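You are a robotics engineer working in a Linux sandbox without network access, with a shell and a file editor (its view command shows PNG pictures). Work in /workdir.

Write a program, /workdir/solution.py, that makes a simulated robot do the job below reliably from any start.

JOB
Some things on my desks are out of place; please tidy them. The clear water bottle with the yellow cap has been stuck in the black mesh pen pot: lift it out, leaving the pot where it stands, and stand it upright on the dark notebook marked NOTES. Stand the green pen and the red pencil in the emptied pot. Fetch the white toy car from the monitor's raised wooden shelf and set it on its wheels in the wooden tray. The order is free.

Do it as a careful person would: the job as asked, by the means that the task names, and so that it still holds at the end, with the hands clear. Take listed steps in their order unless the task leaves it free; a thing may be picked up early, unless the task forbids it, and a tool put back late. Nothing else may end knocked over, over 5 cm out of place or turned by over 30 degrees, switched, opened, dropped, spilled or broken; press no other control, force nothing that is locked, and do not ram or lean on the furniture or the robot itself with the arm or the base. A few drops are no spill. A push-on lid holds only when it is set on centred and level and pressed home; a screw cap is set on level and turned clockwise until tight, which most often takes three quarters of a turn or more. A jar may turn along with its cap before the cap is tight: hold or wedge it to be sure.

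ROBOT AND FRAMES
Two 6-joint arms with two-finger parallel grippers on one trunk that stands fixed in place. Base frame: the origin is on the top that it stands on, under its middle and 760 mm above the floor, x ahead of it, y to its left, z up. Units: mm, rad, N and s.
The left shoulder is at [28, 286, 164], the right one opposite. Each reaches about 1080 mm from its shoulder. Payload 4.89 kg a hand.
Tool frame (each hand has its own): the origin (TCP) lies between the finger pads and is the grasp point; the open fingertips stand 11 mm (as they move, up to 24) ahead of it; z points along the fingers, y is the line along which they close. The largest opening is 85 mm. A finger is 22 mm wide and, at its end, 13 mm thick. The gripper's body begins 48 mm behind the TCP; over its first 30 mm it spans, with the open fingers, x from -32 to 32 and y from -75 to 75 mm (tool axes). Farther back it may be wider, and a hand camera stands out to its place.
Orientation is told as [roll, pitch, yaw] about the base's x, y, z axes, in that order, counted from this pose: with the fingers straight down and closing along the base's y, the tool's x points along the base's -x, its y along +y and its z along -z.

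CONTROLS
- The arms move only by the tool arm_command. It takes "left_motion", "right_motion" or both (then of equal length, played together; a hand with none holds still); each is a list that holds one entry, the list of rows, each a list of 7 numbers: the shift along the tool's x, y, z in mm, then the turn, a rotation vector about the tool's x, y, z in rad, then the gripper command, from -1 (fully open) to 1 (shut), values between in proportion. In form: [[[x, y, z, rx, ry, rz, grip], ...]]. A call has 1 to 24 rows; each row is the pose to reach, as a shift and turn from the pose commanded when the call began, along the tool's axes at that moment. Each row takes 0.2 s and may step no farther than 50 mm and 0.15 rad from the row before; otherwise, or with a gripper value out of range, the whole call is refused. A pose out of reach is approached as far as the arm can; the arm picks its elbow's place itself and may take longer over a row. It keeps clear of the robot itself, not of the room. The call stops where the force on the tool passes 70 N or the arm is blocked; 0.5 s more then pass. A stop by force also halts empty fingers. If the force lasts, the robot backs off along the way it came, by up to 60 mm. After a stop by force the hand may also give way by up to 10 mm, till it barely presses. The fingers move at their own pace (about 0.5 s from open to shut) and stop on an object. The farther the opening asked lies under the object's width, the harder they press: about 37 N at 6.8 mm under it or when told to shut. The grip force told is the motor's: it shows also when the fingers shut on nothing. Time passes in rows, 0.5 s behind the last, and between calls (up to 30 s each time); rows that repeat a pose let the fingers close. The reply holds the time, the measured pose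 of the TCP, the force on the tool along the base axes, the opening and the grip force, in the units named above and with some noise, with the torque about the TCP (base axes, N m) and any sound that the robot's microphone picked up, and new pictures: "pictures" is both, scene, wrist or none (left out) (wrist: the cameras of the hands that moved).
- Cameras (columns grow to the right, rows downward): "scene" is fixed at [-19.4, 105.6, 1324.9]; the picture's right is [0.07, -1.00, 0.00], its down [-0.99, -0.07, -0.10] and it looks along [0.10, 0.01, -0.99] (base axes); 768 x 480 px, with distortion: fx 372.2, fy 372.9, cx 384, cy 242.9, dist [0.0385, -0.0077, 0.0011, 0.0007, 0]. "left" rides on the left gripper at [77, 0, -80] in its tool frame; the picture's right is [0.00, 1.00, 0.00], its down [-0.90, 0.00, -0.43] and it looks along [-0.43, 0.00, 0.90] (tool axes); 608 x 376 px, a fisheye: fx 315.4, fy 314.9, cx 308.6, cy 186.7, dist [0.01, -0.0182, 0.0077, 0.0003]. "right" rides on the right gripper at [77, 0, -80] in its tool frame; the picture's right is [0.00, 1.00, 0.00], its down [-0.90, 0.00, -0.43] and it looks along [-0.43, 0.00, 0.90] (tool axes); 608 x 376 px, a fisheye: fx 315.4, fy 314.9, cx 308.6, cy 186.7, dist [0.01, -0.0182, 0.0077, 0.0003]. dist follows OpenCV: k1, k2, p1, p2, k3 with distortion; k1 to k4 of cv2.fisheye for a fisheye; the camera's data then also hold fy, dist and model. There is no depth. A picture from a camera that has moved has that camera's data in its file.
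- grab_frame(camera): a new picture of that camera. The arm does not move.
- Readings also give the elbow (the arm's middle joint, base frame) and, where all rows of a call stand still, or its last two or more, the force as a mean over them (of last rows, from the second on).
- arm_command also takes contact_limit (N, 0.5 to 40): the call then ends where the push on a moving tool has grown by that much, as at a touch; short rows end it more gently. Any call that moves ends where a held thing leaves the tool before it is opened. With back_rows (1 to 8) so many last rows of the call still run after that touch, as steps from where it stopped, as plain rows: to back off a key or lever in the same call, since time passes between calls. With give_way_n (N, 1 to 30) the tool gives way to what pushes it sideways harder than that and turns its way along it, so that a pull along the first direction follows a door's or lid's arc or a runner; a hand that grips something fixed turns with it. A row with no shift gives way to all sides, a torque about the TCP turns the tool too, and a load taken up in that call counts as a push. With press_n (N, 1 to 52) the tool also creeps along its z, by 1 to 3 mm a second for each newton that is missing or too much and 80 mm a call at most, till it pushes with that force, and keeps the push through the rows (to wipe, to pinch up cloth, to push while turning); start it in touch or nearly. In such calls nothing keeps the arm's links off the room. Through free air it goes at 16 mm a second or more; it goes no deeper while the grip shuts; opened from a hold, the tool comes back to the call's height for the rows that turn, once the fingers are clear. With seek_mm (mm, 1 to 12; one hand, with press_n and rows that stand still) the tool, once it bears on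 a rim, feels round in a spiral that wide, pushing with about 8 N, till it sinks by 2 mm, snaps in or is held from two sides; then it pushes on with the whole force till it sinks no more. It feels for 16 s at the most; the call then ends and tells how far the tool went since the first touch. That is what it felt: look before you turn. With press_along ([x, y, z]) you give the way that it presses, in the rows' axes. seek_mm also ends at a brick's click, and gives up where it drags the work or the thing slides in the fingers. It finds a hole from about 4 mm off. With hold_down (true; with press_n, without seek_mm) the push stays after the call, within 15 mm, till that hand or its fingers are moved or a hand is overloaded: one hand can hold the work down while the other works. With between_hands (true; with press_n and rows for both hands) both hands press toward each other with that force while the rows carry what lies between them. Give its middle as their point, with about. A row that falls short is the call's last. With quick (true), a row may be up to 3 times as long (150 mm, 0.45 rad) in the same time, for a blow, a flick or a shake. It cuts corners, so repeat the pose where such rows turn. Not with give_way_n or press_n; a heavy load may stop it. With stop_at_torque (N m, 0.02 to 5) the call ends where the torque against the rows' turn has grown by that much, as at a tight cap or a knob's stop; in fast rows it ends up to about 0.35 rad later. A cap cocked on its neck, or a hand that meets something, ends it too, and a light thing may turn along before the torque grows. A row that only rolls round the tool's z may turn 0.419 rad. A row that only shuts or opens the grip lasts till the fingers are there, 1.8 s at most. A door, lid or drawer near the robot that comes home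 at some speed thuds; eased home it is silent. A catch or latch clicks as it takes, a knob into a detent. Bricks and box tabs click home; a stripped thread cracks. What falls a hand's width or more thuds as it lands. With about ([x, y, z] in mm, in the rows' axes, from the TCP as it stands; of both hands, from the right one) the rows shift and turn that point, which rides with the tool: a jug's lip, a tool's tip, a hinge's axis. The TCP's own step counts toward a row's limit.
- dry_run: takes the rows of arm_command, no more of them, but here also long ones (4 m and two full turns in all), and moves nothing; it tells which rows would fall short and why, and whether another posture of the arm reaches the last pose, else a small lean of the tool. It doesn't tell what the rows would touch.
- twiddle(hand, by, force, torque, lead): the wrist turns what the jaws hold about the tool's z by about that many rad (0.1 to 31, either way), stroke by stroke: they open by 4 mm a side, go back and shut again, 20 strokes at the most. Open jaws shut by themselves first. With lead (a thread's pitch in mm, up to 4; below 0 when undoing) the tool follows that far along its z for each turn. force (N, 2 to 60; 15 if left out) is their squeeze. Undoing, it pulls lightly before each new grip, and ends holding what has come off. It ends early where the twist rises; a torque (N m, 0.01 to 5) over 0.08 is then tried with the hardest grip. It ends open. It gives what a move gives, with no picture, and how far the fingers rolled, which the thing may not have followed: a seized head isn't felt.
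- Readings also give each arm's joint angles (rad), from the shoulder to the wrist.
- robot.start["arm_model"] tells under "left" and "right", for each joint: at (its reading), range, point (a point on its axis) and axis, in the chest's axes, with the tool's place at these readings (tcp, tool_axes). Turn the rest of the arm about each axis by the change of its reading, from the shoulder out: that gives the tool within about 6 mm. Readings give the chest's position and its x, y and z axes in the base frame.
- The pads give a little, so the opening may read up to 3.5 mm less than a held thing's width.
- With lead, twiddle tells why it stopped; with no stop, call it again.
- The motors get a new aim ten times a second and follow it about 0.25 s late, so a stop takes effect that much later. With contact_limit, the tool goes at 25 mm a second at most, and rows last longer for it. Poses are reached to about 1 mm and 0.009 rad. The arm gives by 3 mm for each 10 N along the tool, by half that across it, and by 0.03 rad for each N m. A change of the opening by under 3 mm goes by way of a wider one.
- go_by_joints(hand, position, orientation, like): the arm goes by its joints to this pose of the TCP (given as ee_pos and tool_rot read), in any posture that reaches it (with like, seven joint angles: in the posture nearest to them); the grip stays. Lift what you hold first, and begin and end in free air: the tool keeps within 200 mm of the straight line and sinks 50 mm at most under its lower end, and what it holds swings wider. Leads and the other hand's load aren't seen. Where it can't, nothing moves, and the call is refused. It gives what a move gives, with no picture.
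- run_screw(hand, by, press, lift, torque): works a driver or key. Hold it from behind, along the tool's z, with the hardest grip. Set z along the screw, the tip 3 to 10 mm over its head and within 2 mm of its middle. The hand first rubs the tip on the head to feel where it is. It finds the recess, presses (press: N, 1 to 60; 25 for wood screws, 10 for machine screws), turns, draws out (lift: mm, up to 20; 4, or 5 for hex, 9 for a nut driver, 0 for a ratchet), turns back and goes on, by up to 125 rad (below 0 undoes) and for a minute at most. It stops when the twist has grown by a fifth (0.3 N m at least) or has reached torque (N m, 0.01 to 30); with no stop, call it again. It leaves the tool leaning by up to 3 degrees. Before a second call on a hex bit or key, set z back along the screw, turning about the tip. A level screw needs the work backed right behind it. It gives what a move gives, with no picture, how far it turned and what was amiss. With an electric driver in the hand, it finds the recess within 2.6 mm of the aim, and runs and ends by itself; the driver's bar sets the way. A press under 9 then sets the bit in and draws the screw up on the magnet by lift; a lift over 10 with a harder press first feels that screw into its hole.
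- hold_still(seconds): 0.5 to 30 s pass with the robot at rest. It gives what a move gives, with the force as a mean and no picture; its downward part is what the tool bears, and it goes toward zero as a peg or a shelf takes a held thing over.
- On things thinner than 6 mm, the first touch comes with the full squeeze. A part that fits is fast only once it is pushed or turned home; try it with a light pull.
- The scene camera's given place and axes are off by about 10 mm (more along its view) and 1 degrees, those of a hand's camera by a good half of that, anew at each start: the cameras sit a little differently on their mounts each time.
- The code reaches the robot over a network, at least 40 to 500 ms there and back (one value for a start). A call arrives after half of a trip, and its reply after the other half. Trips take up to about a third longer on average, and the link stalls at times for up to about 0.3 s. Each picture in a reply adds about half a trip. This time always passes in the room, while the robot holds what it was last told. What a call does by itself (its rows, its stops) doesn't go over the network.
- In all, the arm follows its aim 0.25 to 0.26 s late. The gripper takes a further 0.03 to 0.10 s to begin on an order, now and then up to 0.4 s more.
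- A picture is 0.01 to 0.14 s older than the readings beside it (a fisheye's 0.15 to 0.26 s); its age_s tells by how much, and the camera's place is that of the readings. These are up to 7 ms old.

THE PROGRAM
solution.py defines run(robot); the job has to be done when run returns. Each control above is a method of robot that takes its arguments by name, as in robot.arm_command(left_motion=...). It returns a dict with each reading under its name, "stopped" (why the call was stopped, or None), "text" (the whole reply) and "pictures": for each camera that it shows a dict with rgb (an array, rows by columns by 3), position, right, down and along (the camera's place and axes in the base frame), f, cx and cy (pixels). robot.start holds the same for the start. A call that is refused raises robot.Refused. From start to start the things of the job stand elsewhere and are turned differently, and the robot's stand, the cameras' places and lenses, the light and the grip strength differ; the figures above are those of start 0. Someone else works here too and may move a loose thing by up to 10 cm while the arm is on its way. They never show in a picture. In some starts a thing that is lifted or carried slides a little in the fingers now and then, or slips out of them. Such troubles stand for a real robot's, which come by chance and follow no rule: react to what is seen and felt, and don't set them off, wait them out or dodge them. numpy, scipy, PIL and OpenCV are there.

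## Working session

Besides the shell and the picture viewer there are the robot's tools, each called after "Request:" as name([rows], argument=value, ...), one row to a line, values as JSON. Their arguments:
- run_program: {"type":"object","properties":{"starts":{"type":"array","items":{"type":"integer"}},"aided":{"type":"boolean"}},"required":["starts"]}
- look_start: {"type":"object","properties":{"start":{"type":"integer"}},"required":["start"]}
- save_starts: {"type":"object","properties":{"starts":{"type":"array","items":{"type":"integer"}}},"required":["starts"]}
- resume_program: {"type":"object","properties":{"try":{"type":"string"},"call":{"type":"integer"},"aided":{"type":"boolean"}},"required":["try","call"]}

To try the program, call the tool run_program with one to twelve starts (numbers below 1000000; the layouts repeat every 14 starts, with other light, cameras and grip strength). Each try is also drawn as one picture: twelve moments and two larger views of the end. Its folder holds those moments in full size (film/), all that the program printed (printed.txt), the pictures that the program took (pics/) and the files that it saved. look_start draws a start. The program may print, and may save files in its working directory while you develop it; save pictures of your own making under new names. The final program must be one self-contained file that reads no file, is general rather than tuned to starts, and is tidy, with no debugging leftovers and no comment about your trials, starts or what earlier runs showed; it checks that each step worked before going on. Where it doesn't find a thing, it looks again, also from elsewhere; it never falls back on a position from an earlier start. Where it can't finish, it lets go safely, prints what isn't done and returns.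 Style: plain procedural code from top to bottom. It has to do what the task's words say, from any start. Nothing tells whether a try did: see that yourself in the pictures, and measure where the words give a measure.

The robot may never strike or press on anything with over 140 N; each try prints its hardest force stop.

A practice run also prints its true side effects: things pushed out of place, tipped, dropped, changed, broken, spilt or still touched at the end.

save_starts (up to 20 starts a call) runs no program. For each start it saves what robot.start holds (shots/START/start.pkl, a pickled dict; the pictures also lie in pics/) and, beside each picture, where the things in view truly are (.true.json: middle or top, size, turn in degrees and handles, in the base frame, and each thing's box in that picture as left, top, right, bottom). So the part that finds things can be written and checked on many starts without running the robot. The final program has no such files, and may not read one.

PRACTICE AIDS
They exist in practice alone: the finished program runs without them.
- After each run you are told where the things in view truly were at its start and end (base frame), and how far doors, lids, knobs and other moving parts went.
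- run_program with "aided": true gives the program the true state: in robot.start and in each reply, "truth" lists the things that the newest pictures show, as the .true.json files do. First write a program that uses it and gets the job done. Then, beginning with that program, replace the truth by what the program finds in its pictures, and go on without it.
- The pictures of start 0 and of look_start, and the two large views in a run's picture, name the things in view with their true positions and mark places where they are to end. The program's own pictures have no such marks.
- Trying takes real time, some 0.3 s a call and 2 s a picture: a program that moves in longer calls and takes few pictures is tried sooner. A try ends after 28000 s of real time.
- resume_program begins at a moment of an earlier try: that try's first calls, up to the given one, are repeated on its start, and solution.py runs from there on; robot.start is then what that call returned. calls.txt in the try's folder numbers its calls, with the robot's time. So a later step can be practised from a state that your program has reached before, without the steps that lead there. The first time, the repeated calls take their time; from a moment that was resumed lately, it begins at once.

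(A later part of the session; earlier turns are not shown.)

Request:
run_program(starts=[4,42,44,45,49,51,52,54], aided=true)

```text
start 4: the program ran to its end; ended at 483 s after 263 calls; force stops 0; side effects: none; picture: runs/022_start4/film.png
truly, at the start (base frame, mm): water bottle middle [350.0, 50.0, 111.0], turned 0.0 degrees; notebook middle [390.0, -110.0, 7.0], turned -88.0 degrees; pen middle [112.0, 219.0, 5.0], turned -50.0 degrees; pen pot top [350.0, 50.0, 4.0], turned 0.0 degrees; pencil middle [120.0, -111.0, 4.0], turned 132.0 degrees; toy coupe middle [-103.0, 997.0, 167.0], turned 4.0 degrees; wooden tray top [480.0, 110.0, 6.0], turned 90.0 degrees; spray bottle trigger middle [513.0, -220.0, 225.0], turned to -0.0 degrees (shut 0.0, open 20.0); spray bottle middle [550.0, -220.0, 135.0], turned 0.0 degrees; power strip switch middle [602.0, 265.0, 40.0], turned to 12.0 degrees (shut -12.0, open 12.0); lid middle [350.0, 50.0, 214.0], turned 0.0 degrees; aa battery middle [451.0, 364.0, 7.0], turned 20.0 degrees; capo jaw middle [476.0, -260.0, 6.0], turned to -0.0 degrees (shut 0.0, open 25.0); guitar capo middle [462.0, -262.0, 6.0], turned 100.0 degrees; guitar string box middle [491.0, 468.0, 12.0], turned -81.0 degrees; bass string box middle [495.0, 468.0, 4.0], turned -90.0 degrees
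truly, at the end (base frame, mm): water bottle middle [386.0, -110.0, 120.0], turned 1.0 degrees; notebook middle [390.0, -110.0, 7.0], turned -88.0 degrees; pen middle [360.0, 48.0, 63.0], turned -27.0 degrees; pen pot top [356.0, 54.0, 4.0], turned 3.0 degrees; pencil middle [375.0, 55.0, 76.0], turned 144.0 degrees; toy coupe middle [472.0, 111.0, 18.0], turned -180.0 degrees; wooden tray top [480.0, 110.0, 6.0], turned 90.0 degrees
truly, parts that move: spray bottle trigger turns from 0 (shut) to 20 (open) degrees: -0 at the start, -0 to -0 on the way, -0 at the end; power strip switch turns from -12 (shut) to 12 (open) degrees: 12 at the start, 12 to 12 on the way, 12 at the end; capo jaw turns from 0 (shut) to 25 (open) degrees: -0 at the start, -0 to -0 on the way, -0 at the end; tempo dial turns from 0 (shut) to 270 (open) degrees: 67.5 at the start, 67.5 to 67.5 on the way, 67.5 at the end; drive gain knob turns from 0 (shut) to 270 (open) degrees: 135 at the start, 135 to 135 on the way, 135 at the end; drive tone knob turns from 0 (shut) to 270 (open) degrees: 135 at the start, 135 to 135 on the way, 135 at the end; drive pedal footswitch slides from 0 (shut) to 2 (open) mm: -0 at the start, -0 to -0 on the way, -0 at the end; echo time knob turns from 0 (shut) to 270 (open) degrees: 135 at the start, 135 to 135 on the way, 135 at the end

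start 42: the program ran to its end; ended at 880 s after 534 calls; force stops 0; side effects: none; picture: runs/022_start42/film.png
truly, at the start (base frame, mm): water bottle middle [400.0, 0.0, 111.0], turned 0.0 degrees; notebook middle [440.0, -160.0, 7.0], turned -88.0 degrees; pen middle [108.0, 7.0, 5.0], turned -103.0 degrees; pen pot top [400.0, 0.0, 4.0], turned 0.0 degrees; pencil middle [122.0, -89.0, 4.0], turned 1.0 degrees; toy coupe middle [-53.0, 947.0, 167.0], turned 4.0 degrees; wooden tray top [530.0, 60.0, 6.0], turned 90.0 degrees; spray bottle trigger middle [563.0, -270.0, 225.0], turned to -0.0 degrees (shut 0.0, open 20.0); spray bottle middle [600.0, -270.0, 135.0], turned 0.0 degrees; lid middle [400.0, 0.0, 214.0], turned 0.0 degrees; guitar capo middle [512.0, -312.0, 6.0], turned 100.0 degrees; capo jaw middle [526.0, -310.0, 6.0], turned to -0.0 degrees (shut 0.0, open 25.0); power strip switch middle [652.0, 215.0, 40.0], turned to 12.0 degrees (shut -12.0, open 12.0); wooden tray middle [530.0, 60.0, 23.0], turned 90.0 degrees; harmonica middle [400.0, 200.0, 11.0], turned -105.0 degrees; drive gain knob middle [316.0, -298.0, 43.0], turned to 135.0 degrees (shut 0.0, open 270.0)
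truly, at the end (base frame, mm): water bottle middle [437.0, -160.0, 120.0], turned 1.0 degrees; notebook middle [440.0, -160.0, 7.0], turned -88.0 degrees; pen middle [383.0, 223.0, 4.0], turned 77.0 degrees; pen pot top [400.0, 0.0, 4.0], turned 0.0 degrees; pencil middle [414.0, -7.0, 76.0], turned -28.0 degrees; toy coupe middle [520.0, 69.0, 18.0], turned 133.0 degrees; wooden tray top [530.0, 60.0, 6.0], turned 90.0 degrees; microphone middle [320.0, 1090.0, 529.0], turned 0.0 degrees; microphone boom middle [672.0, 1027.0, 504.0], turned to -0.1 degrees (shut 0.0, open 40.0); studio speaker middle [97.0, 1036.0, 247.0], turned -17.0 degrees
truly, parts that move: spray bottle trigger turns from 0 (shut) to 20 (open) degrees: -0 at the start, -0 to -0 on the way, -0 at the end; capo jaw turns from 0 (shut) to 25 (open) degrees: -0 at the start, -0 to -0 on the way, -0 at the end; power strip switch turns from -12 (shut) to 12 (open) degrees: 12 at the start, 12 to 12 on the way, 12 at the end; drive gain knob turns from 0 (shut) to 270 (open) degrees: 135 at the start, 135 to 135 on the way, 135 at the end; drive tone knob turns from 0 (shut) to 270 (open) degrees: 135 at the start, 135 to 135 on the way, 135 at the end; tempo dial turns from 0 (shut) to 270 (open) degrees: 67.5 at the start, 67.5 to 67.5 on the way, 67.5 at the end; metronome switch turns from -12 (shut) to 12 (open) degrees: -12 at the start, -12 to -12 on the way, -12 at the end; drive pedal footswitch slides from 0 (shut) to 2 (open) mm: -0 at the start, -0 to -0 on the way, -0 at the end
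450 pen into the pot: the right arm did not get where it should (stopped in row 10 (right hand): the held thing left the tool; the commanded pose is now the measured one)
494 pen into the pot: something is in the way of the fingers
649 pen into the pot: something is in the way of the fingers
698 pen into the pot: something is in the way of the fingers
744 pen into the pot: something is in the way of the fingers
880 Not done: pen into the pot

start 44: the program ran to its end; ended at 409 s after 259 calls; force stops 0; side effects: none; picture: runs/022_start44/film.png
truly, at the start (base frame, mm): water bottle middle [400.0, 0.0, 111.0], turned 0.0 degrees; notebook middle [550.0, -141.0, 7.0], turned -89.0 degrees; pen middle [69.0, -188.0, 5.0], turned 172.0 degrees; pen pot top [400.0, 0.0, 4.0], turned 0.0 degrees; pencil middle [133.0, 77.0, 4.0], turned -138.0 degrees; toy coupe middle [-53.0, 947.0, 167.0], turned 4.0 degrees; wooden tray top [530.0, 60.0, 6.0], turned 90.0 degrees; spray bottle trigger middle [563.0, -270.0, 225.0], turned to -0.0 degrees (shut 0.0, open 20.0); power strip switch middle [652.0, 215.0, 40.0], turned to 12.0 degrees (shut -12.0, open 12.0); spray bottle middle [600.0, -270.0, 135.0], turned 0.0 degrees; lid middle [400.0, 0.0, 214.0], turned 0.0 degrees; aa battery middle [501.0, 314.0, 7.0], turned 20.0 degrees; wooden tray middle [530.0, 60.0, 23.0], turned 90.0 degrees; harmonica middle [400.0, 200.0, 11.0], turned -105.0 degrees; guitar string box middle [541.0, 418.0, 12.0], turned -81.0 degrees; drive gain knob middle [316.0, -298.0, 43.0], turned to 135.0 degrees (shut 0.0, open 270.0)
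truly, at the end (base frame, mm): water bottle middle [543.0, -140.0, 120.0], turned 0.0 degrees; notebook middle [550.0, -141.0, 7.0], turned -89.0 degrees; pen middle [418.0, -10.0, 72.0], turned 143.0 degrees; pen pot top [401.0, 2.0, 4.0], turned 0.0 degrees; pencil middle [418.0, 0.0, 76.0], turned 144.0 degrees; toy coupe middle [522.0, 63.0, 18.0], turned 180.0 degrees; wooden tray top [530.0, 60.0, 6.0], turned 90.0 degrees; studio speaker middle [97.0, 1036.0, 247.0], turned -17.0 degrees
truly, parts that move: spray bottle trigger turns from 0 (shut) to 20 (open) degrees: -0 at the start, -0 to -0 on the way, -0 at the end; power strip switch turns from -12 (shut) to 12 (open) degrees: 12 at the start, 12 to 12 on the way, 12 at the end; drive gain knob turns from 0 (shut) to 270 (open) degrees: 135 at the start, 135 to 135 on the way, 135 at the end; drive tone knob turns from 0 (shut) to 270 (open) degrees: 135 at the start, 135 to 135 on the way, 135 at the end; capo jaw turns from 0 (shut) to 25 (open) degrees: -0 at the start, -0 to -0 on the way, -0 at the end; tempo dial turns from 0 (shut) to 270 (open) degrees: 67.5 at the start, 67.5 to 67.5 on the way, 67.5 at the end; metronome switch turns from -12 (shut) to 12 (open) degrees: -12 at the start, -12 to -12 on the way, -12 at the end; drive pedal footswitch slides from 0 (shut) to 2 (open) mm: -0 at the start, -0 to -0 on the way, -0 at the end
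270 pen into the pot: stopped in row 16 (left hand): the held thing left the tool; the commanded pose is now the measured one

start 45: the program ran to its end; ended at 459 s after 260 calls; force stops 0; side effects: none; picture: runs/022_start45/film.png
truly, at the start (base frame, mm): water bottle middle [400.0, 0.0, 111.0], turned 0.0 degrees; notebook middle [440.0, -160.0, 7.0], turned -88.0 degrees; pen middle [162.0, -219.0, 5.0], turned 34.0 degrees; pen pot top [400.0, 0.0, 4.0], turned 0.0 degrees; pencil middle [154.0, 33.0, 4.0], turned 66.0 degrees; toy coupe middle [-53.0, 947.0, 167.0], turned 4.0 degrees; wooden tray top [530.0, 60.0, 6.0], turned 90.0 degrees; spray bottle trigger middle [563.0, -270.0, 225.0], turned to -0.0 degrees (shut 0.0, open 20.0); spray bottle middle [600.0, -270.0, 135.0], turned 0.0 degrees; lid middle [400.0, 0.0, 214.0], turned 0.0 degrees; water dish middle [590.0, -400.0, 20.0], turned 0.0 degrees; power strip switch middle [652.0, 215.0, 40.0], turned to 12.0 degrees (shut -12.0, open 12.0); wooden tray middle [530.0, 60.0, 23.0], turned 90.0 degrees; crumpled paper ball middle [549.0, -520.0, 16.0]; capo jaw middle [526.0, -310.0, 6.0], turned to -0.0 degrees (shut 0.0, open 25.0); guitar capo middle [512.0, -312.0, 6.0], turned 100.0 degrees
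truly, at the end (base frame, mm): water bottle middle [440.0, -159.0, 120.0], turned 0.0 degrees; notebook middle [440.0, -160.0, 7.0], turned -88.0 degrees; pen middle [407.0, -2.0, 63.0], turned -29.0 degrees; pen pot top [402.0, 3.0, 4.0], turned 1.0 degrees; pencil middle [420.0, 1.0, 77.0], turned -30.0 degrees; toy coupe middle [523.0, 65.0, 18.0], turned 180.0 degrees; wooden tray top [530.0, 60.0, 6.0], turned 90.0 degrees; studio speaker middle [97.0, 1036.0, 247.0], turned -17.0 degrees
truly, parts that move: spray bottle trigger turns from 0 (shut) to 20 (open) degrees: -0 at the start, -0 to -0 on the way, -0 at the end; power strip switch turns from -12 (shut) to 12 (open) degrees: 12 at the start, 12 to 12 on the way, 12 at the end; capo jaw turns from 0 (shut) to 25 (open) degrees: -0 at the start, -0 to -0 on the way, -0 at the end; tempo dial turns from 0 (shut) to 270 (open) degrees: 67.5 at the start, 67.5 to 67.5 on the way, 67.5 at the end; metronome switch turns from -12 (shut) to 12 (open) degrees: -12 at the start, -12 to -12 on the way, -12 at the end; drive gain knob turns from 0 (shut) to 270 (open) degrees: 135 at the start, 135 to 135 on the way, 135 at the end; drive pedal footswitch slides from 0 (shut) to 2 (open) mm: -0 at the start, -0 to -0 on the way, -0 at the end; drive tone knob turns from 0 (shut) to 270 (open) degrees: 135 at the start, 135 to 135 on the way, 135 at the end

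start 49: the program ran to its end; ended at 1318 s after 871 calls; force stops 0; side effects: car white tipped; monitor was pushed out of place; coaster was pushed out of place; picture: runs/022_start49/film.png
truly, at the start (base frame, mm): water bottle middle [400.0, 0.0, 111.0], turned 0.0 degrees; notebook middle [440.0, -160.0, 7.0], turned -88.0 degrees; pen middle [101.0, 114.0, 5.0], turned 46.0 degrees; pen pot top [400.0, 0.0, 4.0], turned 0.0 degrees; pencil middle [192.0, -90.0, 4.0], turned -136.0 degrees; toy coupe middle [-53.0, 947.0, 167.0], turned 4.0 degrees; wooden tray top [530.0, 60.0, 6.0], turned 90.0 degrees; spray bottle trigger middle [563.0, -270.0, 225.0], turned to -0.0 degrees (shut 0.0, open 20.0); spray bottle middle [600.0, -270.0, 135.0], turned 0.0 degrees; lid middle [400.0, 0.0, 214.0], turned 0.0 degrees; guitar capo middle [512.0, -312.0, 6.0], turned 100.0 degrees; capo jaw middle [526.0, -310.0, 6.0], turned to -0.0 degrees (shut 0.0, open 25.0); drive gain knob middle [316.0, -298.0, 43.0], turned to 135.0 degrees (shut 0.0, open 270.0); pen pot middle [400.0, 0.0, 49.0], turned 0.0 degrees; patch lead plug middle [349.0, -331.0, 18.0], turned -90.0 degrees; water dish middle [590.0, -400.0, 20.0], turned 0.0 degrees
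truly, at the end (base frame, mm): water bottle middle [440.0, -158.0, 120.0], turned 1.0 degrees; notebook middle [440.0, -160.0, 7.0], turned -88.0 degrees; pen middle [338.0, 235.0, 6.0], turned 92.0 degrees; pen pot top [401.0, 0.0, 4.0], turned 0.0 degrees; pencil middle [413.0, -8.0, 74.0], turned 151.0 degrees; toy coupe middle [12.0, 772.0, 9.0], turned 28.0 degrees; wooden tray top [530.0, 60.0, 6.0], turned 90.0 degrees; studio speaker middle [97.0, 1036.0, 247.0], turned -17.0 degrees
truly, parts that move: spray bottle trigger turns from 0 (shut) to 20 (open) degrees: -0 at the start, -0 to -0 on the way, -0 at the end; capo jaw turns from 0 (shut) to 25 (open) degrees: -0 at the start, -0 to -0 on the way, -0 at the end; drive gain knob turns from 0 (shut) to 270 (open) degrees: 135 at the start, 135 to 135 on the way, 135 at the end; power strip switch turns from -12 (shut) to 12 (open) degrees: 12 at the start, 12 to 12 on the way, 12 at the end; tempo dial turns from 0 (shut) to 270 (open) degrees: 67.5 at the start, 67.5 to 67.5 on the way, 67.5 at the end; metronome switch turns from -12 (shut) to 12 (open) degrees: -12 at the start, -12 to -12 on the way, -12 at the end; drive pedal footswitch slides from 0 (shut) to 2 (open) mm: -0 at the start, -0 to -0 on the way, -0 at the end; drive tone knob turns from 0 (shut) to 270 (open) degrees: 135 at the start, 135 to 135 on the way, 135 at the end
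200 car into the tray: the left arm did not get where it should (stopped in row 19 (left hand): the held thing left the tool; the commanded pose is now the measured one)
242 car into the tray: the car is not on its wheels
284 car into the tray: the car is not on its wheels
326 car into the tray: the car is not on its wheels
370 car into the tray: the car is not on its wheels
412 car into the tray: the car is not on its wheels
738 pen into the pot: neither arm can see and take the pen
835 pen into the pot: neither arm can see and take the pen
961 pen into the pot: neither arm can see and take the pen
1057 pen into the pot: neither arm can see and take the pen
1181 pen into the pot: neither arm can see and take the pen
1237 pencil into the pot: the left arm did not get where it should (stopped in row 1 (left hand): the held thing left the tool; the commanded pose is now the measured one)
1318 Not done: car into the tray
1318 Not done: pen into the pot

start 51: the program ran to its end; ended at 452 s after 264 calls; force stops 0; side effects: none; picture: runs/022_start51/film.png
truly, at the start (base frame, mm): water bottle middle [400.0, 0.0, 111.0], turned 0.0 degrees; notebook middle [440.0, -160.0, 7.0], turned -88.0 degrees; pen middle [98.0, 39.0, 5.0], turned 92.0 degrees; pen pot top [400.0, 0.0, 4.0], turned 0.0 degrees; pencil middle [292.0, -161.0, 4.0], turned 105.0 degrees; toy coupe middle [-53.0, 947.0, 167.0], turned 4.0 degrees; wooden tray top [530.0, 60.0, 6.0], turned 90.0 degrees; spray bottle trigger middle [563.0, -270.0, 225.0], turned to -0.0 degrees (shut 0.0, open 20.0); spray bottle middle [600.0, -270.0, 135.0], turned 0.0 degrees; lid middle [400.0, 0.0, 214.0], turned 0.0 degrees; water dish middle [590.0, -400.0, 20.0], turned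 0.0 degrees; capo jaw middle [526.0, -310.0, 6.0], turned to -0.0 degrees (shut 0.0, open 25.0); wooden tray middle [530.0, 60.0, 23.0], turned 90.0 degrees; power strip switch middle [652.0, 215.0, 40.0], turned to 12.0 degrees (shut -12.0, open 12.0); guitar capo middle [512.0, -312.0, 6.0], turned 100.0 degrees; pen pot middle [400.0, 0.0, 49.0], turned 0.0 degrees
truly, at the end (base frame, mm): water bottle middle [439.0, -157.0, 120.0], turned 1.0 degrees; notebook middle [440.0, -160.0, 7.0], turned -88.0 degrees; pen middle [402.0, -10.0, 62.0], turned -29.0 degrees; pen pot top [397.0, -5.0, 4.0], turned 0.0 degrees; pencil middle [407.0, -22.0, 78.0], turned -24.0 degrees; toy coupe middle [524.0, 64.0, 18.0], turned 174.0 degrees; wooden tray top [530.0, 60.0, 6.0], turned 90.0 degrees; microphone middle [320.0, 1090.0, 529.0], turned 0.0 degrees; microphone boom middle [672.0, 1027.0, 504.0], turned to -0.1 degrees (shut 0.0, open 40.0); studio speaker middle [97.0, 1036.0, 247.0], turned -17.0 degrees
truly, parts that move: spray bottle trigger turns from 0 (shut) to 20 (open) degrees: -0 at the start, -0 to -0 on the way, -0 at the end; capo jaw turns from 0 (shut) to 25 (open) degrees: -0 at the start, -0 to -0 on the way, -0 at the end; power strip switch turns from -12 (shut) to 12 (open) degrees: 12 at the start, 12 to 12 on the way, 12 at the end; tempo dial turns from 0 (shut) to 270 (open) degrees: 67.5 at the start, 67.5 to 67.5 on the way, 67.5 at the end; metronome switch turns from -12 (shut) to 12 (open) degrees: -12 at the start, -12 to -12 on the way, -12 at the end; drive gain knob turns from 0 (shut) to 270 (open) degrees: 135 at the start, 135 to 135 on the way, 135 at the end; drive pedal footswitch slides from 0 (shut) to 2 (open) mm: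 -0 at the start, -0 to -0 on the way, -0 at the end; drive tone knob turns from 0 (shut) to 270 (open) degrees: 135 at the start, 135 to 135 on the way, 135 at the end

start 52: the program ran to its end; ended at 437 s after 255 calls; force stops 0; side effects: none; picture: runs/022_start52/film.png
truly, at the start (base frame, mm): water bottle middle [400.0, 0.0, 111.0], turned 0.0 degrees; notebook middle [440.0, -160.0, 7.0], turned -88.0 degrees; pen middle [109.0, -22.0, 5.0], turned 115.0 degrees; pen pot top [400.0, 0.0, 4.0], turned 0.0 degrees; pencil middle [249.0, -132.0, 4.0], turned 94.0 degrees; toy coupe middle [-53.0, 947.0, 167.0], turned 4.0 degrees; wooden tray top [530.0, 60.0, 6.0], turned 90.0 degrees; spray bottle trigger middle [563.0, -270.0, 225.0], turned to -0.0 degrees (shut 0.0, open 20.0); lid middle [400.0, 0.0, 214.0], turned 0.0 degrees; spray bottle middle [600.0, -270.0, 135.0], turned 0.0 degrees; power strip switch middle [652.0, 215.0, 40.0], turned to 12.0 degrees (shut -12.0, open 12.0); water dish middle [590.0, -400.0, 20.0], turned 0.0 degrees; wooden tray middle [530.0, 60.0, 23.0], turned 90.0 degrees; crumpled paper ball middle [549.0, -520.0, 16.0]; harmonica middle [400.0, 200.0, 11.0], turned -105.0 degrees; aa battery middle [501.0, 314.0, 7.0], turned 20.0 degrees
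truly, at the end (base frame, mm): water bottle middle [439.0, -161.0, 120.0], turned 0.0 degrees; notebook middle [440.0, -160.0, 7.0], turned -88.0 degrees; pen middle [400.0, -9.0, 62.0], turned 123.0 degrees; pen pot top [394.0, -7.0, 4.0], turned -4.0 degrees; pencil middle [396.0, -24.0, 75.0], turned 127.0 degrees; toy coupe middle [528.0, 61.0, 18.0], turned 179.0 degrees; wooden tray top [530.0, 60.0, 6.0], turned 90.0 degrees; microphone middle [320.0, 1090.0, 529.0], turned 0.0 degrees; microphone boom middle [672.0, 1027.0, 504.0], turned to -0.1 degrees (shut 0.0, open 40.0); studio speaker middle [97.0, 1036.0, 247.0], turned -17.0 degrees
truly, parts that move: spray bottle trigger turns from 0 (shut) to 20 (open) degrees: -0 at the start, -0 to -0 on the way, -0 at the end; power strip switch turns from -12 (shut) to 12 (open) degrees: 12 at the start, 12 to 12 on the way, 12 at the end; capo jaw turns from 0 (shut) to 25 (open) degrees: -0 at the start, -0 to -0 on the way, -0 at the end; tempo dial turns from 0 (shut) to 270 (open) degrees: 67.5 at the start, 67.5 to 67.5 on the way, 67.5 at the end; metronome switch turns from -12 (shut) to 12 (open) degrees: -12 at the start, -12 to -12 on the way, -12 at the end; drive gain knob turns from 0 (shut) to 270 (open) degrees: 135 at the start, 135 to 135 on the way, 135 at the end; drive pedal footswitch slides from 0 (shut) to 2 (open) mm: -0 at the start, -0 to -0 on the way, -0 at the end; drive tone knob turns from 0 (shut) to 270 (open) degrees: 135 at the start, 135 to 135 on the way, 135 at the end

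start 54: the program ran to its end; ended at 689 s after 404 calls; force stops 0; side effects: none; picture: runs/022_start54/film.png
truly, at the start (base frame, mm): water bottle middle [350.0, 50.0, 111.0], turned 0.0 degrees; notebook middle [390.0, -110.0, 7.0], turned -88.0 degrees; pen middle [245.0, -20.0, 5.0], turned 98.0 degrees; pen pot top [350.0, 50.0, 4.0], turned 0.0 degrees; pencil middle [125.0, -9.0, 4.0], turned 111.0 degrees; toy coupe middle [-103.0, 997.0, 167.0], turned 4.0 degrees; wooden tray top [480.0, 110.0, 6.0], turned 90.0 degrees; spray bottle trigger middle [513.0, -220.0, 225.0], turned to -0.0 degrees (shut 0.0, open 20.0); spray bottle middle [550.0, -220.0, 135.0], turned 0.0 degrees; lid middle [350.0, 50.0, 214.0], turned 0.0 degrees; power strip switch middle [602.0, 265.0, 40.0], turned to 12.0 degrees (shut -12.0, open 12.0); wooden tray middle [480.0, 110.0, 23.0], turned 90.0 degrees; capo jaw middle [476.0, -260.0, 6.0], turned to -0.0 degrees (shut 0.0, open 25.0); guitar capo middle [462.0, -262.0, 6.0], turned 100.0 degrees; water dish middle [540.0, -350.0, 20.0], turned 0.0 degrees; pen pot middle [350.0, 50.0, 49.0], turned 0.0 degrees
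truly, at the end (base frame, mm): water bottle middle [389.0, -109.0, 120.0], turned 1.0 degrees; notebook middle [390.0, -110.0, 7.0], turned -88.0 degrees; pen middle [361.0, 55.0, 62.0], turned 152.0 degrees; pen pot top [357.0, 57.0, 4.0], turned 4.0 degrees; pencil middle [374.0, 58.0, 76.0], turned 154.0 degrees; toy coupe middle [476.0, 109.0, 18.0], turned 172.0 degrees; wooden tray top [480.0, 110.0, 6.0], turned 90.0 degrees
truly, parts that move: spray bottle trigger turns from 0 (shut) to 20 (open) degrees: -0 at the start, -0 to -0 on the way, -0 at the end; power strip switch turns from -12 (shut) to 12 (open) degrees: 12 at the start, 12 to 12 on the way, 12 at the end; capo jaw turns from 0 (shut) to 25 (open) degrees: -0 at the start, -0 to -0 on the way, -0 at the end; drive gain knob turns from 0 (shut) to 270 (open) degrees: 135 at the start, 135 to 135 on the way, 135 at the end; tempo dial turns from 0 (shut) to 270 (open) degrees: 67.5 at the start, 67.5 to 67.5 on the way, 67.5 at the end; drive tone knob turns from 0 (shut) to 270 (open) degrees: 135 at the start, 135 to 135 on the way, 135 at the end; drive pedal footswitch slides from 0 (shut) to 2 (open) mm: -0 at the start, -0 to -0 on the way, -0 at the end; echo time knob turns from 0 (shut) to 270 (open) degrees: 135 at the start, 135 to 135 on the way, 135 at the end
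251 car into the tray: the car is nowhere to be seen
328 car into the tray: the left arm did not get where it should (stopped in row 14 (left hand): the held thing left the tool; the commanded pose is now the measured one)
420 car into the tray: stopped in row 12 (left hand): the held thing left the tool; the commanded pose is now the measured one
540 pencil into the pot: the left arm did not get where it should (stopped in row 3 (left hand): the held thing left the tool; the commanded pose is now the measured one)
```

```bash
cd /workdir/dev; cut -c1-190 ../runs/022_start49/log.txt | sed -n 18,75p
```

```text
94 141.7 find cap [25, 26] None 
97 144.6 find cap [25, 26, 27] [ 442.4 -157.9  219.4] err [ 2.4  0.1 -3.6] 
97 144.6 find notebook [25, 26, 27] [ 438.7 -160.9   13. ] err [-1.3 -0.9  6. ] yaw 3 (-88.0) 0.5053646564483643
103 152.8 find tray [28, 29] [530.9  61.   45. ] err [ 0.9  1.  22. ] yaw 90 (90.0) 0.8812417984008789
110 165.8 find car [30, 31] None 
113 169.0 find car [30, 31, 32] [-51.8 951.2 163.7] err [ 1.2  4.2 -3.3] yaw 5 (4.0) up True 
114 170.9 set_opening 80.0 80.4 [-77.  721.2 401.   95.1  15.1]
123 182.1 find car [30, 31, 32, 33, 34, 35] [-51.9 946.3 163.4] err [ 1.1 -0.7 -3.6] yaw 3 (4.0) up True 
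123 182.1 refind car 35 [-51.9 946.3 163.4] err [ 1.1 -0.7 -3.6] yaw 3 (4.0) up True
124 189.4 stop stopped in row 22 (left hand): the force on the tool changed by as much as was asked; the  [-54.2, 948.5, 172.7] [-1.3, -0.2, 1.0]
126 191.7 set_opening 0 26.6 [-54.3 948.3 182.5 211.7 -41.9]
129 199.7 stop stopped in row 19 (left hand): the held thing left the tool; the commanded pose is now the [3.4, 646.7, 141.7] [-0.8, -0.9, 0.0]
129 199.7 SOUND .0]]
heard: thud
stopped in row 19 (left hand): the held thing left the tool; the commanded pose is now the measured one
129 199.7 !! car into the tray: the left arm did not get where it should (stopped in row 19 (left hand): the held thing left the tool; the commanded pose is now the measured one)
130 201.3 set_opening 30.0 30.1 [  2.6 646.9 141.6 101.4 -41.6]
137 210.0 find car [36, 37] [ 13.3 774.1   7.3] err [ 1.3  2.1 -1.7] yaw 29 (28.0) up False 
144 223.1 find tray [38, 39] [531.3  62.9  45. ] err [ 1.3  2.9 22. ] yaw 90 (90.0) 0.899025559425354
144 223.1 route [ 33. 739. 320. 120. -10.] z 320.0 room 13.0
151 238.4 find car [40, 41] None 
154 242.2 find car [40, 41, 42] [ 14.2 771.5  14.8] err [ 2.2 -0.5  5.8] yaw 29 (28.0) up False 
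154 242.2 !! car into the tray: the car is not on its wheels
161 250.1 find car [43, 44] None 
164 253.9 find car [43, 44, 45] [ 14.  771.2  16.2] err [ 2.  -0.8  7.2] yaw 27 (28.0) up False 
171 265.9 find tray [46, 47] [530.   62.2  45. ] err [ 0.   2.2 22. ] yaw 90 (90.0) 0.8719677925109863
171 265.9 route [ 34. 736. 320. 120. -10.] z 390.0 room 16.0
178 280.2 find car [48, 49] None 
181 284.1 find car [48, 49, 50] [ 14.1 772.4  14. ] err [2.1 0.4 5. ] yaw 28 (28.0) up False 
181 284.1 !! car into the tray: the car is not on its wheels
188 292.1 find car [51, 52] None 
191 296.0 find car [51, 52, 53] [ 14.  771.3  18.3] err [ 2.  -0.7  9.3] yaw 29 (28.0) up False 
198 307.5 find tray [54, 55] [532.2  63.2  45. ] err [ 2.2  3.2 22. ] yaw 90 (90.0) 0.895027220249176
198 307.5 route [ 34. 736. 320. 120. -10.] z 390.0 room 17.0
205 321.8 find car [56, 57] None 
208 325.7 find car [56, 57, 58] [ 13.  772.7  10.7] err [1.  0.7 1.7] yaw 29 (28.0) up False 
208 325.7 !! car into the tray: the car is not on its wheels
215 333.9 find car [59, 60] None 
218 337.7 find car [59, 60, 61] [ 13.2 773.5  11. ] err [1.2 1.5 2. ] yaw 29 (28.0) up False 
225 350.3 find tray [62, 63] [529.9  61.1  45. ] err [-0.1  1.1 22. ] yaw 90 (90.0) 0.8680081367492676
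225 350.3 route [ 33. 739. 320. 120. -10.] z 390.0 room 14.0
232 365.7 find car [64, 65] None 
235 369.6 find car [64, 65, 66] [ 14.  773.   11.4] err [2.  1.  2.4] yaw 29 (28.0) up False 
235 369.6 !! car into the tray: the car is not on its wheels
242 377.4 find car [67, 68] None 
245 381.2 find car [67, 68, 69] [ 13.8 772.3  13.6] err [1.8 0.3 4.6] yaw 29 (28.0) up False 
252 393.1 find tray [70, 71] [529.9  62.7  45. ] err [-0.1  2.7 22. ] yaw 90 (90.0) 0.8725601434707642
252 393.1 route [ 34. 738. 320. 120. -10.] z 320.0 room 15.0
259 408.4 find car [72, 73] None 
262 412.2 find car [72, 73, 74] [ 13.6 771.4  14.3] err [ 1.6 -0.6  5.3] yaw 29 (28.0) up False 
262 412.2 !! car into the tray: the car is not on its wheels
269 420.0 find car [75, 76] None 
272 423.8 find car [75, 76, 77] [ 13.4 772.8  12.1] err [1.4 0.8 3.1] yaw 29 (28.0) up False 
279 435.8 find pot [78, 79] [402.3   1.7  96. ] err [ 2.3  1.7 47. ] 0.6370118856430054
285 445.5 find pen [80, 81] [100.2 114.4   5. ] err [-0.8  0.4 -0. ] (9.0, 51.0) (array([5.47514949, 7.17886063]), 2, array([0.7, 5.3], dtype=float32))
285 445.5 plan_stick left pen None
324 495.1 calibrate (np.int64(1139), np.float64(0.6006214292909269)) [-0.002 -0.006 -0.004 -3.787 -1.936 -4.983]
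324 495.1 find cap [82, 84, 86, 88, 90, 92] [ 439.9 -157.7  220.2] err [-0.1  0.3 -2.8] 
```

View /workdir/runs/022_start49/film.png

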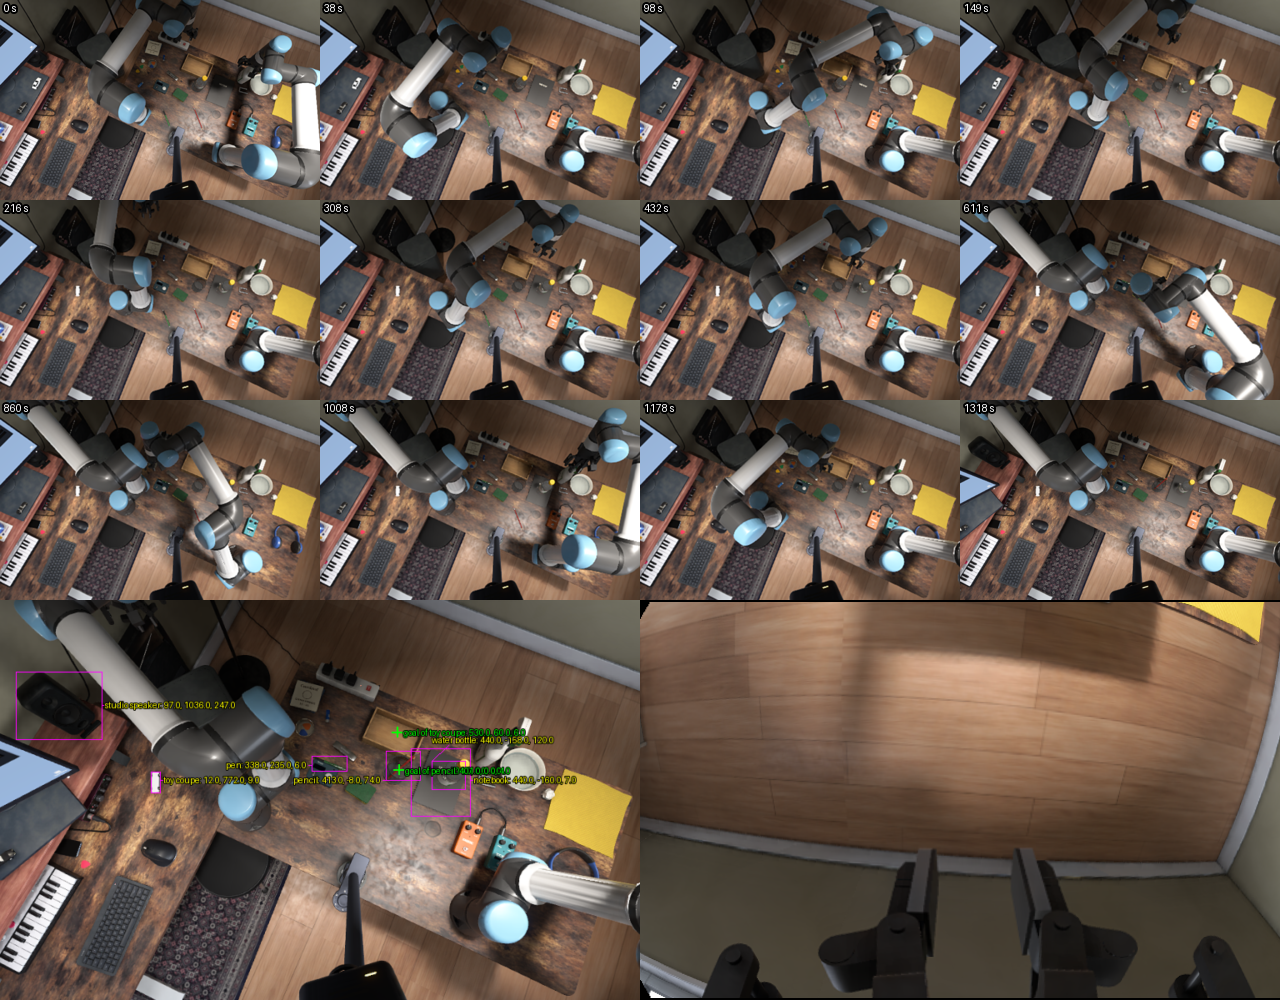

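```bash
cd /workdir/dev; cut -c1-170 ../runs/022_start49/log.txt | sed -n '76,$p' | grep -v -E "find (cap|notebook|tray|car|pencil) \[[0-9]+, [0-9]+, [0-9]+, [0-9]+, [0-9]+, |calibrate" | awk 'NR<=34'; echo ...; cut -c1-170 ../runs/022_start49/log.txt | tail -42
```

```text
324 495.1 find pen [82, 84, 86, 88, 90, 92] [100.2 114.9   5. ] err [-0.8  0.9  0. ] (9.0, 51.0) (array([8.72433539, 9.70789998]), 3, array([0.7, 5.7], dtype=float32))
324 495.1 find car [] None 
324 495.1 survey 1256
330 522.0 find pen [94, 95] [100.2 115.6   5. ] err [-0.8  1.6  0. ] (9.0, 51.0) (array([8.6338784 , 6.58209028]), 2, array([0.2, 2.9], dtype=float32))
331 522.0 dry right hand would fall short: row 2, 3, 4, 5 (row 2: the arm would meet the other arm; short by 15.0 mm and 0.157 rad; another posture of the arm reaches the
332 522.0 dry right hand would fall short: row 2, 3, 4, 5 (row 2: the arm would meet the other arm; short by 15.0 mm and 0.157 rad; another posture of the arm reaches the
333 522.0 dry right hand would fall short: row 2, 3, 4, 5 (row 2: the arm would meet the other arm; short by 15.0 mm and 0.157 rad; another posture of the arm reaches the
334 522.0 plan_stick right pen [124. 140.  27.  45. -15.] 30 9.0 -28
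335 526.4 set_opening 36 36.4 [169.2 122.4 317.4  71.   -9.9]
338 530.4 barrel_end 96 101.0
340 535.2 set_opening 0 9.5 [122.9 142.6  27.8  45.2 -15.2]
342 536.3 barrel_end 97 102.0
346 542.9 find pot [98] [321.6 182.3  96. ] err [-78.4 182.3  47. ] 0.43477098147074383
349 548.2 barrel_end 99 102.0
349 548.2 hanging_stick [97.4 -0.  48.5] 15 planned [96.5 -0.  48.2] truth (76, [136.0, 277.0], 'est foot z', array([305.2, 174.9, 139.3]))
352 557.8 stop stopped in row 15 (right hand): the force on the tool changed by as much as was asked; the [320.4, 180.9, 111.4] [0.1, 0.0, 0.6]
353 559.1 set_opening 30 30.5 [320.4 180.9 111.3  30.5  61.2]
354 561.5 route [290. 241. 320.  55. -10.] z 320.0 room 12.0
364 573.4 find pot [100, 101, 102] [397.5   3.1  96. ] err [-2.5  3.1 47. ] 0.8056342204411825
364 573.4 leaning_in_pot pen None []
370 584.0 find pot [103, 104] [400.5  -0.4  96. ] err [ 0.5 -0.4 47. ] 0.5514184633890789
376 594.4 find pen [105, 106] None 0.7513704895973206
380 601.8 find pen [105, 106, 107] None 0.36209508776664734
383 606.4 find pen [105, 106, 107, 108] None 0.1478854864835739
386 611.2 find pen [105, 106, 107, 108, 109] None 0.8822254538536072
389 615.1 find pen [105, 106, 107, 108, 109, 110] None 0.9698474407196045
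392 620.2 find pen [106, 107, 108, 109, 110, 111] None 0.622692346572876
395 624.5 find pen [107, 108, 109, 110, 111, 112] None 0.9903749823570251
398 629.5 find pen [108, 109, 110, 111, 112, 113] None 0.9742795825004578
401 633.5 find pen [109, 110, 111, 112, 113, 114] None 0.45317602157592773
404 638.0 find pen [110, 111, 112, 113, 114, 115] [337.1 237.6   5. ] err [-0.9  2.6 -1. ] (9.0, 51.0) (array([1.81016236, 8.70912365]), 3, array([0.5, 7.3], dtype=float3
404 638.0 plan_stick right pen None
462 709.2 find pen [116, 118, 120, 122, 124, 126] [337.1 236.1   5. ] err [-0.9  1.1 -1. ] (9.0, 51.0) (array([2.28853072, 7.09705633]), 3, array([0.4, 7.1], dtype=float3
462 709.2 find car [128, 130, 132] [ 14.1 772.6  11.5] err [2.1 0.6 2.5] yaw 28 (28.0) up False 
...
773 1157.2 find tray [212, 214, 216, 218, 220, 222] [530.   59.8  45. ] err [-0.  -0.2 22. ] yaw 90 (90.0) 0.8442319631576538
773 1157.2 find pen [212, 214, 216, 218, 220, 222] [337.  235.7   5. ] err [-1.   0.7 -1. ] (9.0, 51.0) (array([1.86947369, 7.60163143]), 3, array([0.4, 6.7], dtype=float
773 1157.2 find pencil [212, 214, 216, 218, 220, 222] [192.2 -90.2   4. ] err [ 0.2 -0.2  0. ] (13.0, 24.0) (array([6.44782945, 9.07020744]), 3, array([1.4, 2.4], dtype=f
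773 1157.2 find car [224, 226, 228] [ 14.1 773.2  11.3] err [2.1 1.2 2.3] yaw 27 (28.0) up False 
773 1157.2 survey 2163
773 1157.2 route [356. 171. 320. -10. -10.] z 400.0 room -9.0
780 1181.2 find pen [230, 231] [337.9 235.6   5. ] err [-0.1  0.6 -1. ] (9.0, 51.0) (array([1.44272318, 6.0447048 ]), 2, array([0.4, 3.8], dtype=float32))
780 1181.2 plan_stick left pen None
780 1181.2 !! pen into the pot: neither arm can see and take the pen
790 1191.7 find pot [232, 233, 234] [400.1   1.8  96. ] err [ 0.1  1.8 47. ] 0.848235011100769
790 1191.7 leaning_in_pot pen None []
796 1200.2 find pot [235, 236] [402.3   2.3  96. ] err [ 2.3  2.3 47. ] 0.6704825957616171
802 1208.0 find pencil [237, 238] [192.9 -89.6   4. ] err [0.9 0.4 0. ] (13.0, 24.0) (array([9.15696429, 5.75388637]), 2, array([1.1, 2.4], dtype=float32))
803 1208.0 plan_stick left pencil [214. -70.  27.  44. -35.] -30 13.0 -36
804 1212.2 set_opening 36 36.0 [ 155.3 -144.8  319.7  -60.9  -10.2]
808 1219.2 barrel_end 239 97.0
810 1224.2 set_opening 0 7.5 [215.3 -71.9  26.4  44.1 -35.2]
812 1225.2 barrel_end 240 98.0
816 1232.1 find pot [241] [400.4  -0.2  96. ] err [ 0.4 -0.2 47. ] 0.6833673318227133
817 1235.3 SOUND  -2.793]
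chest position: [-0.1, -0.0, 164.1]
chest axes: [[1.0, 0.0, 0.0], [0.0, 1.0, 0.0], [0.0, 0.0, 1.0]]
heard: thud
819 1236.4 barrel_end 242 139.0
819 1236.4 hanging_stick [98.3 -0.  50. ] 15 planned [81.2 -0.  84.4] truth (76, [2.0, 147.0], 'est foot z', array([353.6,  29.4, 153.6]))
820 1237.3 stop stopped in row 1 (left hand): the held thing left the tool; the commanded pose is now the  [389.2, 8.5, 255.8] [0.3, 0.0, -0.5]
820 1237.3 !! pencil into the pot: the left arm did not get where it should (stopped in row 1 (left hand): the held thing left the tool; the commanded pose is now the mea
821 1238.7 set_opening 30.0 30.1 [389.2   8.5 255.7 -30.1  41.1]
831 1249.1 find pot [243, 244, 245] [400.6   2.2  96. ] err [-0.4  2.2 47. ] 0.7951601876152886
831 1249.1 leaning_in_pot pencil -33.08545453502175 [[-6.0, 1.0, 45.0], [-0.0, -2.0, 55.0], [6.0, -5.0, 65.0], [12.0, -9.0, 75.0], [20.0, -14.0, 85.0], [25.0, -16.0, 95.0
837 1258.3 find cap [246, 247] [ 441.3 -157.9  221.1] err [ 1.3  0.1 -1.9] 
837 1258.3 find notebook [246, 247] [ 438.9 -163.    13. ] err [-1.1 -3.   6. ] yaw 3 (-88.0) 0.564271867275238
837 1258.3 route [-53. 770. 320. 119. -10.] z 320.0 room -45.0
841 1271.8 stop stopped in row 4 (left hand): the arm was blocked (hand on something outside); the command [35.0, 750.3, 330.6] [0.1, -0.1, 0.1]
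847 1278.1 find car [248, 249] None 
850 1281.0 find car [248, 249, 250] [ 14.  771.9  15. ] err [ 2.  -0.1  6. ] yaw 27 (28.0) up False 
860 1296.6 find pot [251, 252, 253] [400.8   1.8  96. ] err [-0.2  1.8 47. ] 0.7292060057322185
860 1296.6 leaning_in_pot pen None []
869 1308.2 find pot [254, 255, 256] [400.8   2.8  96. ] err [-0.2  2.8 47. ] 0.7691800329420302
869 1308.2 leaning_in_pot pencil -34.04850176210635 [[-6.0, 0.0, 45.0], [1.0, -3.0, 55.0], [6.0, -6.0, 65.0], [13.0, -10.0, 75.0], [21.0, -14.0, 85.0], [25.0, -17.0, 95.0
871 1318.0 !! Not done: car into the tray
871 1318.0 !! Not done: pen into the pot
```

```bash
cd /workdir/dev; F='find (cap|notebook|tray|car|pencil) \[[0-9]+, [0-9]+, [0-9]+, [0-9]+, [0-9]+, |calibrate|^chest|^heard|^stopped'; cut -c1-165 ../runs/022_start42/log.txt | grep -v -E "$F" | awk '$2>300 && $2<500' | head -40; echo ....; cut -c1-165 ../runs/022_start54/log.txt | grep -v -E "^chest|^heard|^stopped" | awk '$2>175 && $2<470' | head -70
```

```text
193 307.3 find pen [42, 44, 46, 48, 50, 52] [107.3   5.3   5. ] err [-0.7 -1.7  0. ] (51.0, 9.0) (array([9.31271043, 7.8917489 ]), 3, array([2.6, 0.3], dtype=float32
193 307.3 find car [] None 
193 307.3 survey 1137
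199 334.4 find pen [54, 55] [107.3   6.2   5. ] err [-0.7 -0.8  0. ] (51.0, 9.0) (array([7.43223889, 4.6712685 ]), 2, array([1.7, 0.1], dtype=float32))
200 334.4 plan_stick right pen [117.  49.  27.  77. -35.] 60 51.0 -32
201 338.4 set_opening 36 36.0 [147.5  98.8 320.6  65.5 -10.1]
204 342.6 barrel_end 56 59.0
206 347.6 set_opening 0 12.1 [116.5  50.1  26.4  77.1 -35.3]
208 348.7 barrel_end 57 60.0
212 355.8 find pot [58] [322.  177.2  96. ] err [-78.  177.2  47. ] 0.4351854721705119
215 360.5 barrel_end 59 60.0
215 360.5 hanging_stick [82.6 -0.  84.1] 35 planned [81.8 -0.  83.5] truth (82, [136.0, 277.0], 'est foot z', array([313.3, 161.5, 137.4]))
218 370.4 stop stopped in row 15 (right hand): the force on the tool changed by as much as was asked; the [321.3, 177.0, 117.0] [0.2, 0.3, -0.5]
219 371.8 set_opening 30 29.9 [321.3 177.  117.   59.9  40.6]
229 384.2 find pot [60, 61, 62] [396.7   3.   96. ] err [-3.3  3.  47. ] 0.9217207034428914
229 384.2 leaning_in_pot pen None []
235 395.0 find pot [63, 64] [399.4  -1.6  96. ] err [-0.6 -1.6 47. ] 0.6189459363619487
241 405.3 find pen [65, 66] None 0.2205439954996109
241 405.3 route [  57. -103.  320.   65.  -10.] z 320.0 room 13.0
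244 410.0 find pen [65, 66, 67] None 0.7308365106582642
247 415.9 find pen [65, 66, 67, 68] None 0.5335261225700378
250 420.7 find pen [65, 66, 67, 68, 69] None 0.5223753452301025
253 426.0 find pen [65, 66, 67, 68, 69, 70] None 1.0
256 430.2 find pen [66, 67, 68, 69, 70, 71] [351.8 209.    5. ] err [-1.2 -1.  -1. ] (51.0, 9.0) (array([7.53042806, 4.27570284]), 2, array([2.2, 0.1], dtype=float32
257 430.2 plan_stick right pen [364. 242.  27.  70. -15.] 60 51.0 -5
258 432.9 set_opening 36 35.7 [ 225.3 -133.8  399.9  129.9   -9.9]
261 438.4 barrel_end 72 58.0
262 442.2 stop stopped in row 13 (right hand): the force on the tool changed by as much as was asked; the [365.5, 242.0, 27.8] [0.6, 0.1, 0.2]
264 444.6 set_opening 0 9.2 [365.3 241.9  30.8  69.8 -15. ]
266 445.7 barrel_end 73 59.0
268 449.8 stop stopped in row 10 (right hand): the held thing left the tool; the commanded pose is now th [388.8, 148.9, 235.9] [-0.1, 0.5, 1.2]
268 449.8 SOUND 0]]
268 449.8 !! pen into the pot: the right arm did not get where it should (stopped in row 10 (right hand): the held thing left the tool; the commanded pose is now the
269 451.2 set_opening 30.1 30.0 [388.4 150.5 235.1  65.6 -11.5]
279 461.6 find pot [74, 75, 76] [399.8  -1.8  96. ] err [-0.2 -1.8 47. ] 0.5615191062291464
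279 461.6 leaning_in_pot pen None []
285 472.4 find pot [77, 78] [398.7  -2.5  96. ] err [-1.3 -2.5 47. ] 0.5756821632385254
291 482.6 find pen [79, 80] [381.  223.2   5. ] err [-2.   0.2  1. ] (9.0, 51.0) (array([3.72360108, 6.74463215]), 2, array([0.1, 1.4], dtype=float32))
292 482.6 plan_stick right pen [388. 256.  27.  77. -15.] 60 9.0 -25
293 486.3 set_opening 36 36.1 [453.7 131.5 321.6  48.3 -10.1]
....
109 178.3 find car [29, 30, 31] None 
113 188.0 find car [29, 30, 31, 32] None 
116 192.8 find car [29, 30, 31, 32, 33] None 
119 197.9 find car [29, 30, 31, 32, 33, 34] None 
122 202.8 find car [30, 31, 32, 33, 34, 35] None 
122 202.8 route [281. 265. 400. -60. -20.] z 400.0 room 28.0
125 208.7 find car [31, 32, 33, 34, 35, 36] None 
125 208.7 route [304. 129. 400. -10. -10.] z 400.0 room 27.0
128 213.7 find car [32, 33, 34, 35, 36, 37] None 
131 219.6 find car [33, 34, 35, 36, 37, 38] None 
134 224.4 find car [34, 35, 36, 37, 38, 39] None 
137 229.6 find car [35, 36, 37, 38, 39, 40] None 
140 235.4 find car [36, 37, 38, 39, 40, 41] None 
143 240.7 find car [37, 38, 39, 40, 41, 42] None 
143 240.7 route [355. 472. 400.  90. -15.] z 400.0 room -30.0
146 246.2 find car [38, 39, 40, 41, 42, 43] None 
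146 246.2 route [272. 632. 400. 110. -15.] z 400.0 room -31.0
149 250.8 find car [39, 40, 41, 42, 43, 44] None 
149 250.8 !! car into the tray: the car is nowhere to be seen
156 259.8 find car [45, 46] None 
159 263.2 find car [45, 46, 47] [-101.5 1000.9  163.7] err [ 1.5  3.9 -3.3] yaw 6 (4.0) up True 
166 276.5 find tray [48, 49] [481.7 112.1  45. ] err [ 1.7  2.1 22. ] yaw 90 (90.0) 0.8829443454742432
166 276.5 route [145. 739. 400.  85.  15.] z 400.0 room 26.0
173 291.1 find car [50, 51] None 
176 294.4 find car [50, 51, 52] [-101.8 1003.2  162.5] err [ 1.2  6.2 -4.5] yaw 5 (4.0) up True 
177 297.5 set_opening 80.0 80.4 [-82.  720.  399.2  95.1  15.1]
187 310.9 find car [50, 51, 52, 53, 54, 55] [-101.5  996.8  162.4] err [ 1.5 -0.2 -4.6] yaw 3 (4.0) up True 
187 310.9 refind car 55 [-101.5  996.8  162.4] err [ 1.5 -0.2 -4.6] yaw 3 (4.0) up True
188 317.9 stop stopped in row 22 (left hand): the force on the tool changed by as much as was asked; the  [-104.4, 995.1, 172.7] [-0.9, -0.2, -0.2]
190 320.5 set_opening 0 26.9 [-104.2  995.2  182.9  215.8  -41.9]
193 327.9 stop stopped in row 14 (left hand): the held thing left the tool; the commanded pose is now the [-60.2, 692.5, 170.7] [-0.7, 0.3, 0.7]
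193 327.9 SOUND .0]]
193 327.9 !! car into the tray: the left arm did not get where it should (stopped in row 14 (left hand): the held thing left the tool; the commanded pose is now the 
194 329.4 set_opening 30.1 30.1 [-60.3 692.4 170.8 133.7 -42.3]
201 338.0 find car [56, 57] [-73.1 737.2   8.2] err [ 0.9  0.2 -3.8] yaw 161 (-19.0) up True 
201 338.0 find tray [56, 57] None 0.20032398402690887
208 352.4 find tray [58, 59] [482.8 113.1  45. ] err [ 2.8  3.1 22. ] yaw 90 (90.0) 0.8582718968391418
214 360.1 find tray [60, 61] [482.6 113.6  45. ] err [ 2.6  3.6 22. ] yaw 90 (90.0) 0.8609935641288757
214 360.1 route [-136.  715.  320.  136.  -10.] z 390.0 room 14.0
221 377.9 find car [62, 63] [-73.5 736.3   9.2] err [ 0.5 -0.7 -2.8] yaw 161 (-19.0) up True 
222 380.2 set_opening 80.0 80.7 [-53.1 801.2 318.8 135.6 -10. ]
229 387.6 refind car 65 [-74.3 736.5   9.2] err [-0.3 -0.5 -2.8] yaw 161 (-19.0) up True
230 392.6 stop stopped in row 20 (left hand): the force on the tool changed by as much as was asked; the  [-77.7, 738.5, 16.2] [-0.3, 1.3, 0.5]
232 395.3 set_opening 0 26.9 [-77.7 738.4  26.9 161.4 -24.7]
240 415.1 car in hand [ -4.7   0.  -16.3] 3 26.9
242 419.5 stop stopped in row 12 (left hand): the held thing left the tool; the commanded pose is now the [482.2, 114.1, 66.1] [-0.2, -0.5, 0.2]
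242 419.5 !! car into the tray: stopped in row 12 (left hand): the held thing left the tool; the commanded pose is now the measured one
243 421.2 set_opening 30.0 30.0 [482.5 114.   65.6  -0.1 -24.4]
250 430.6 find car [67, 68] [476.2 109.9  14.7] err [ 0.2  0.9 -3.3] yaw 172 (172.0) up True 
250 430.6 find tray [67, 68] [482.2 112.3  45. ] err [ 2.2  2.3 22. ] yaw 90 (90.0) 0.7928797602653503
256 438.5 find pot [69, 70] [352.  52.  96.] err [ 2.  2. 47.] 0.6365662415822347
262 448.1 find pen [71, 72] [244.6 -20.4   5. ] err [-0.4 -0.4  0. ] (9.0, 51.0) (array([5.84622204, 6.79253854]), 2, array([0.1, 4.5], dtype=float32))
263 448.1 plan_stick left pen [250. -59.  27. -82. -25.] -30 51.0 -29
264 453.2 set_opening 36 36.1 [214.4 -81.8 321.5 -51.  -10.2]
267 457.7 barrel_end 73 60.0
269 462.8 set_opening 0 12.6 [248.3 -57.8  27.2 -82.3 -25.3]
271 464.0 barrel_end 74 58.0
```

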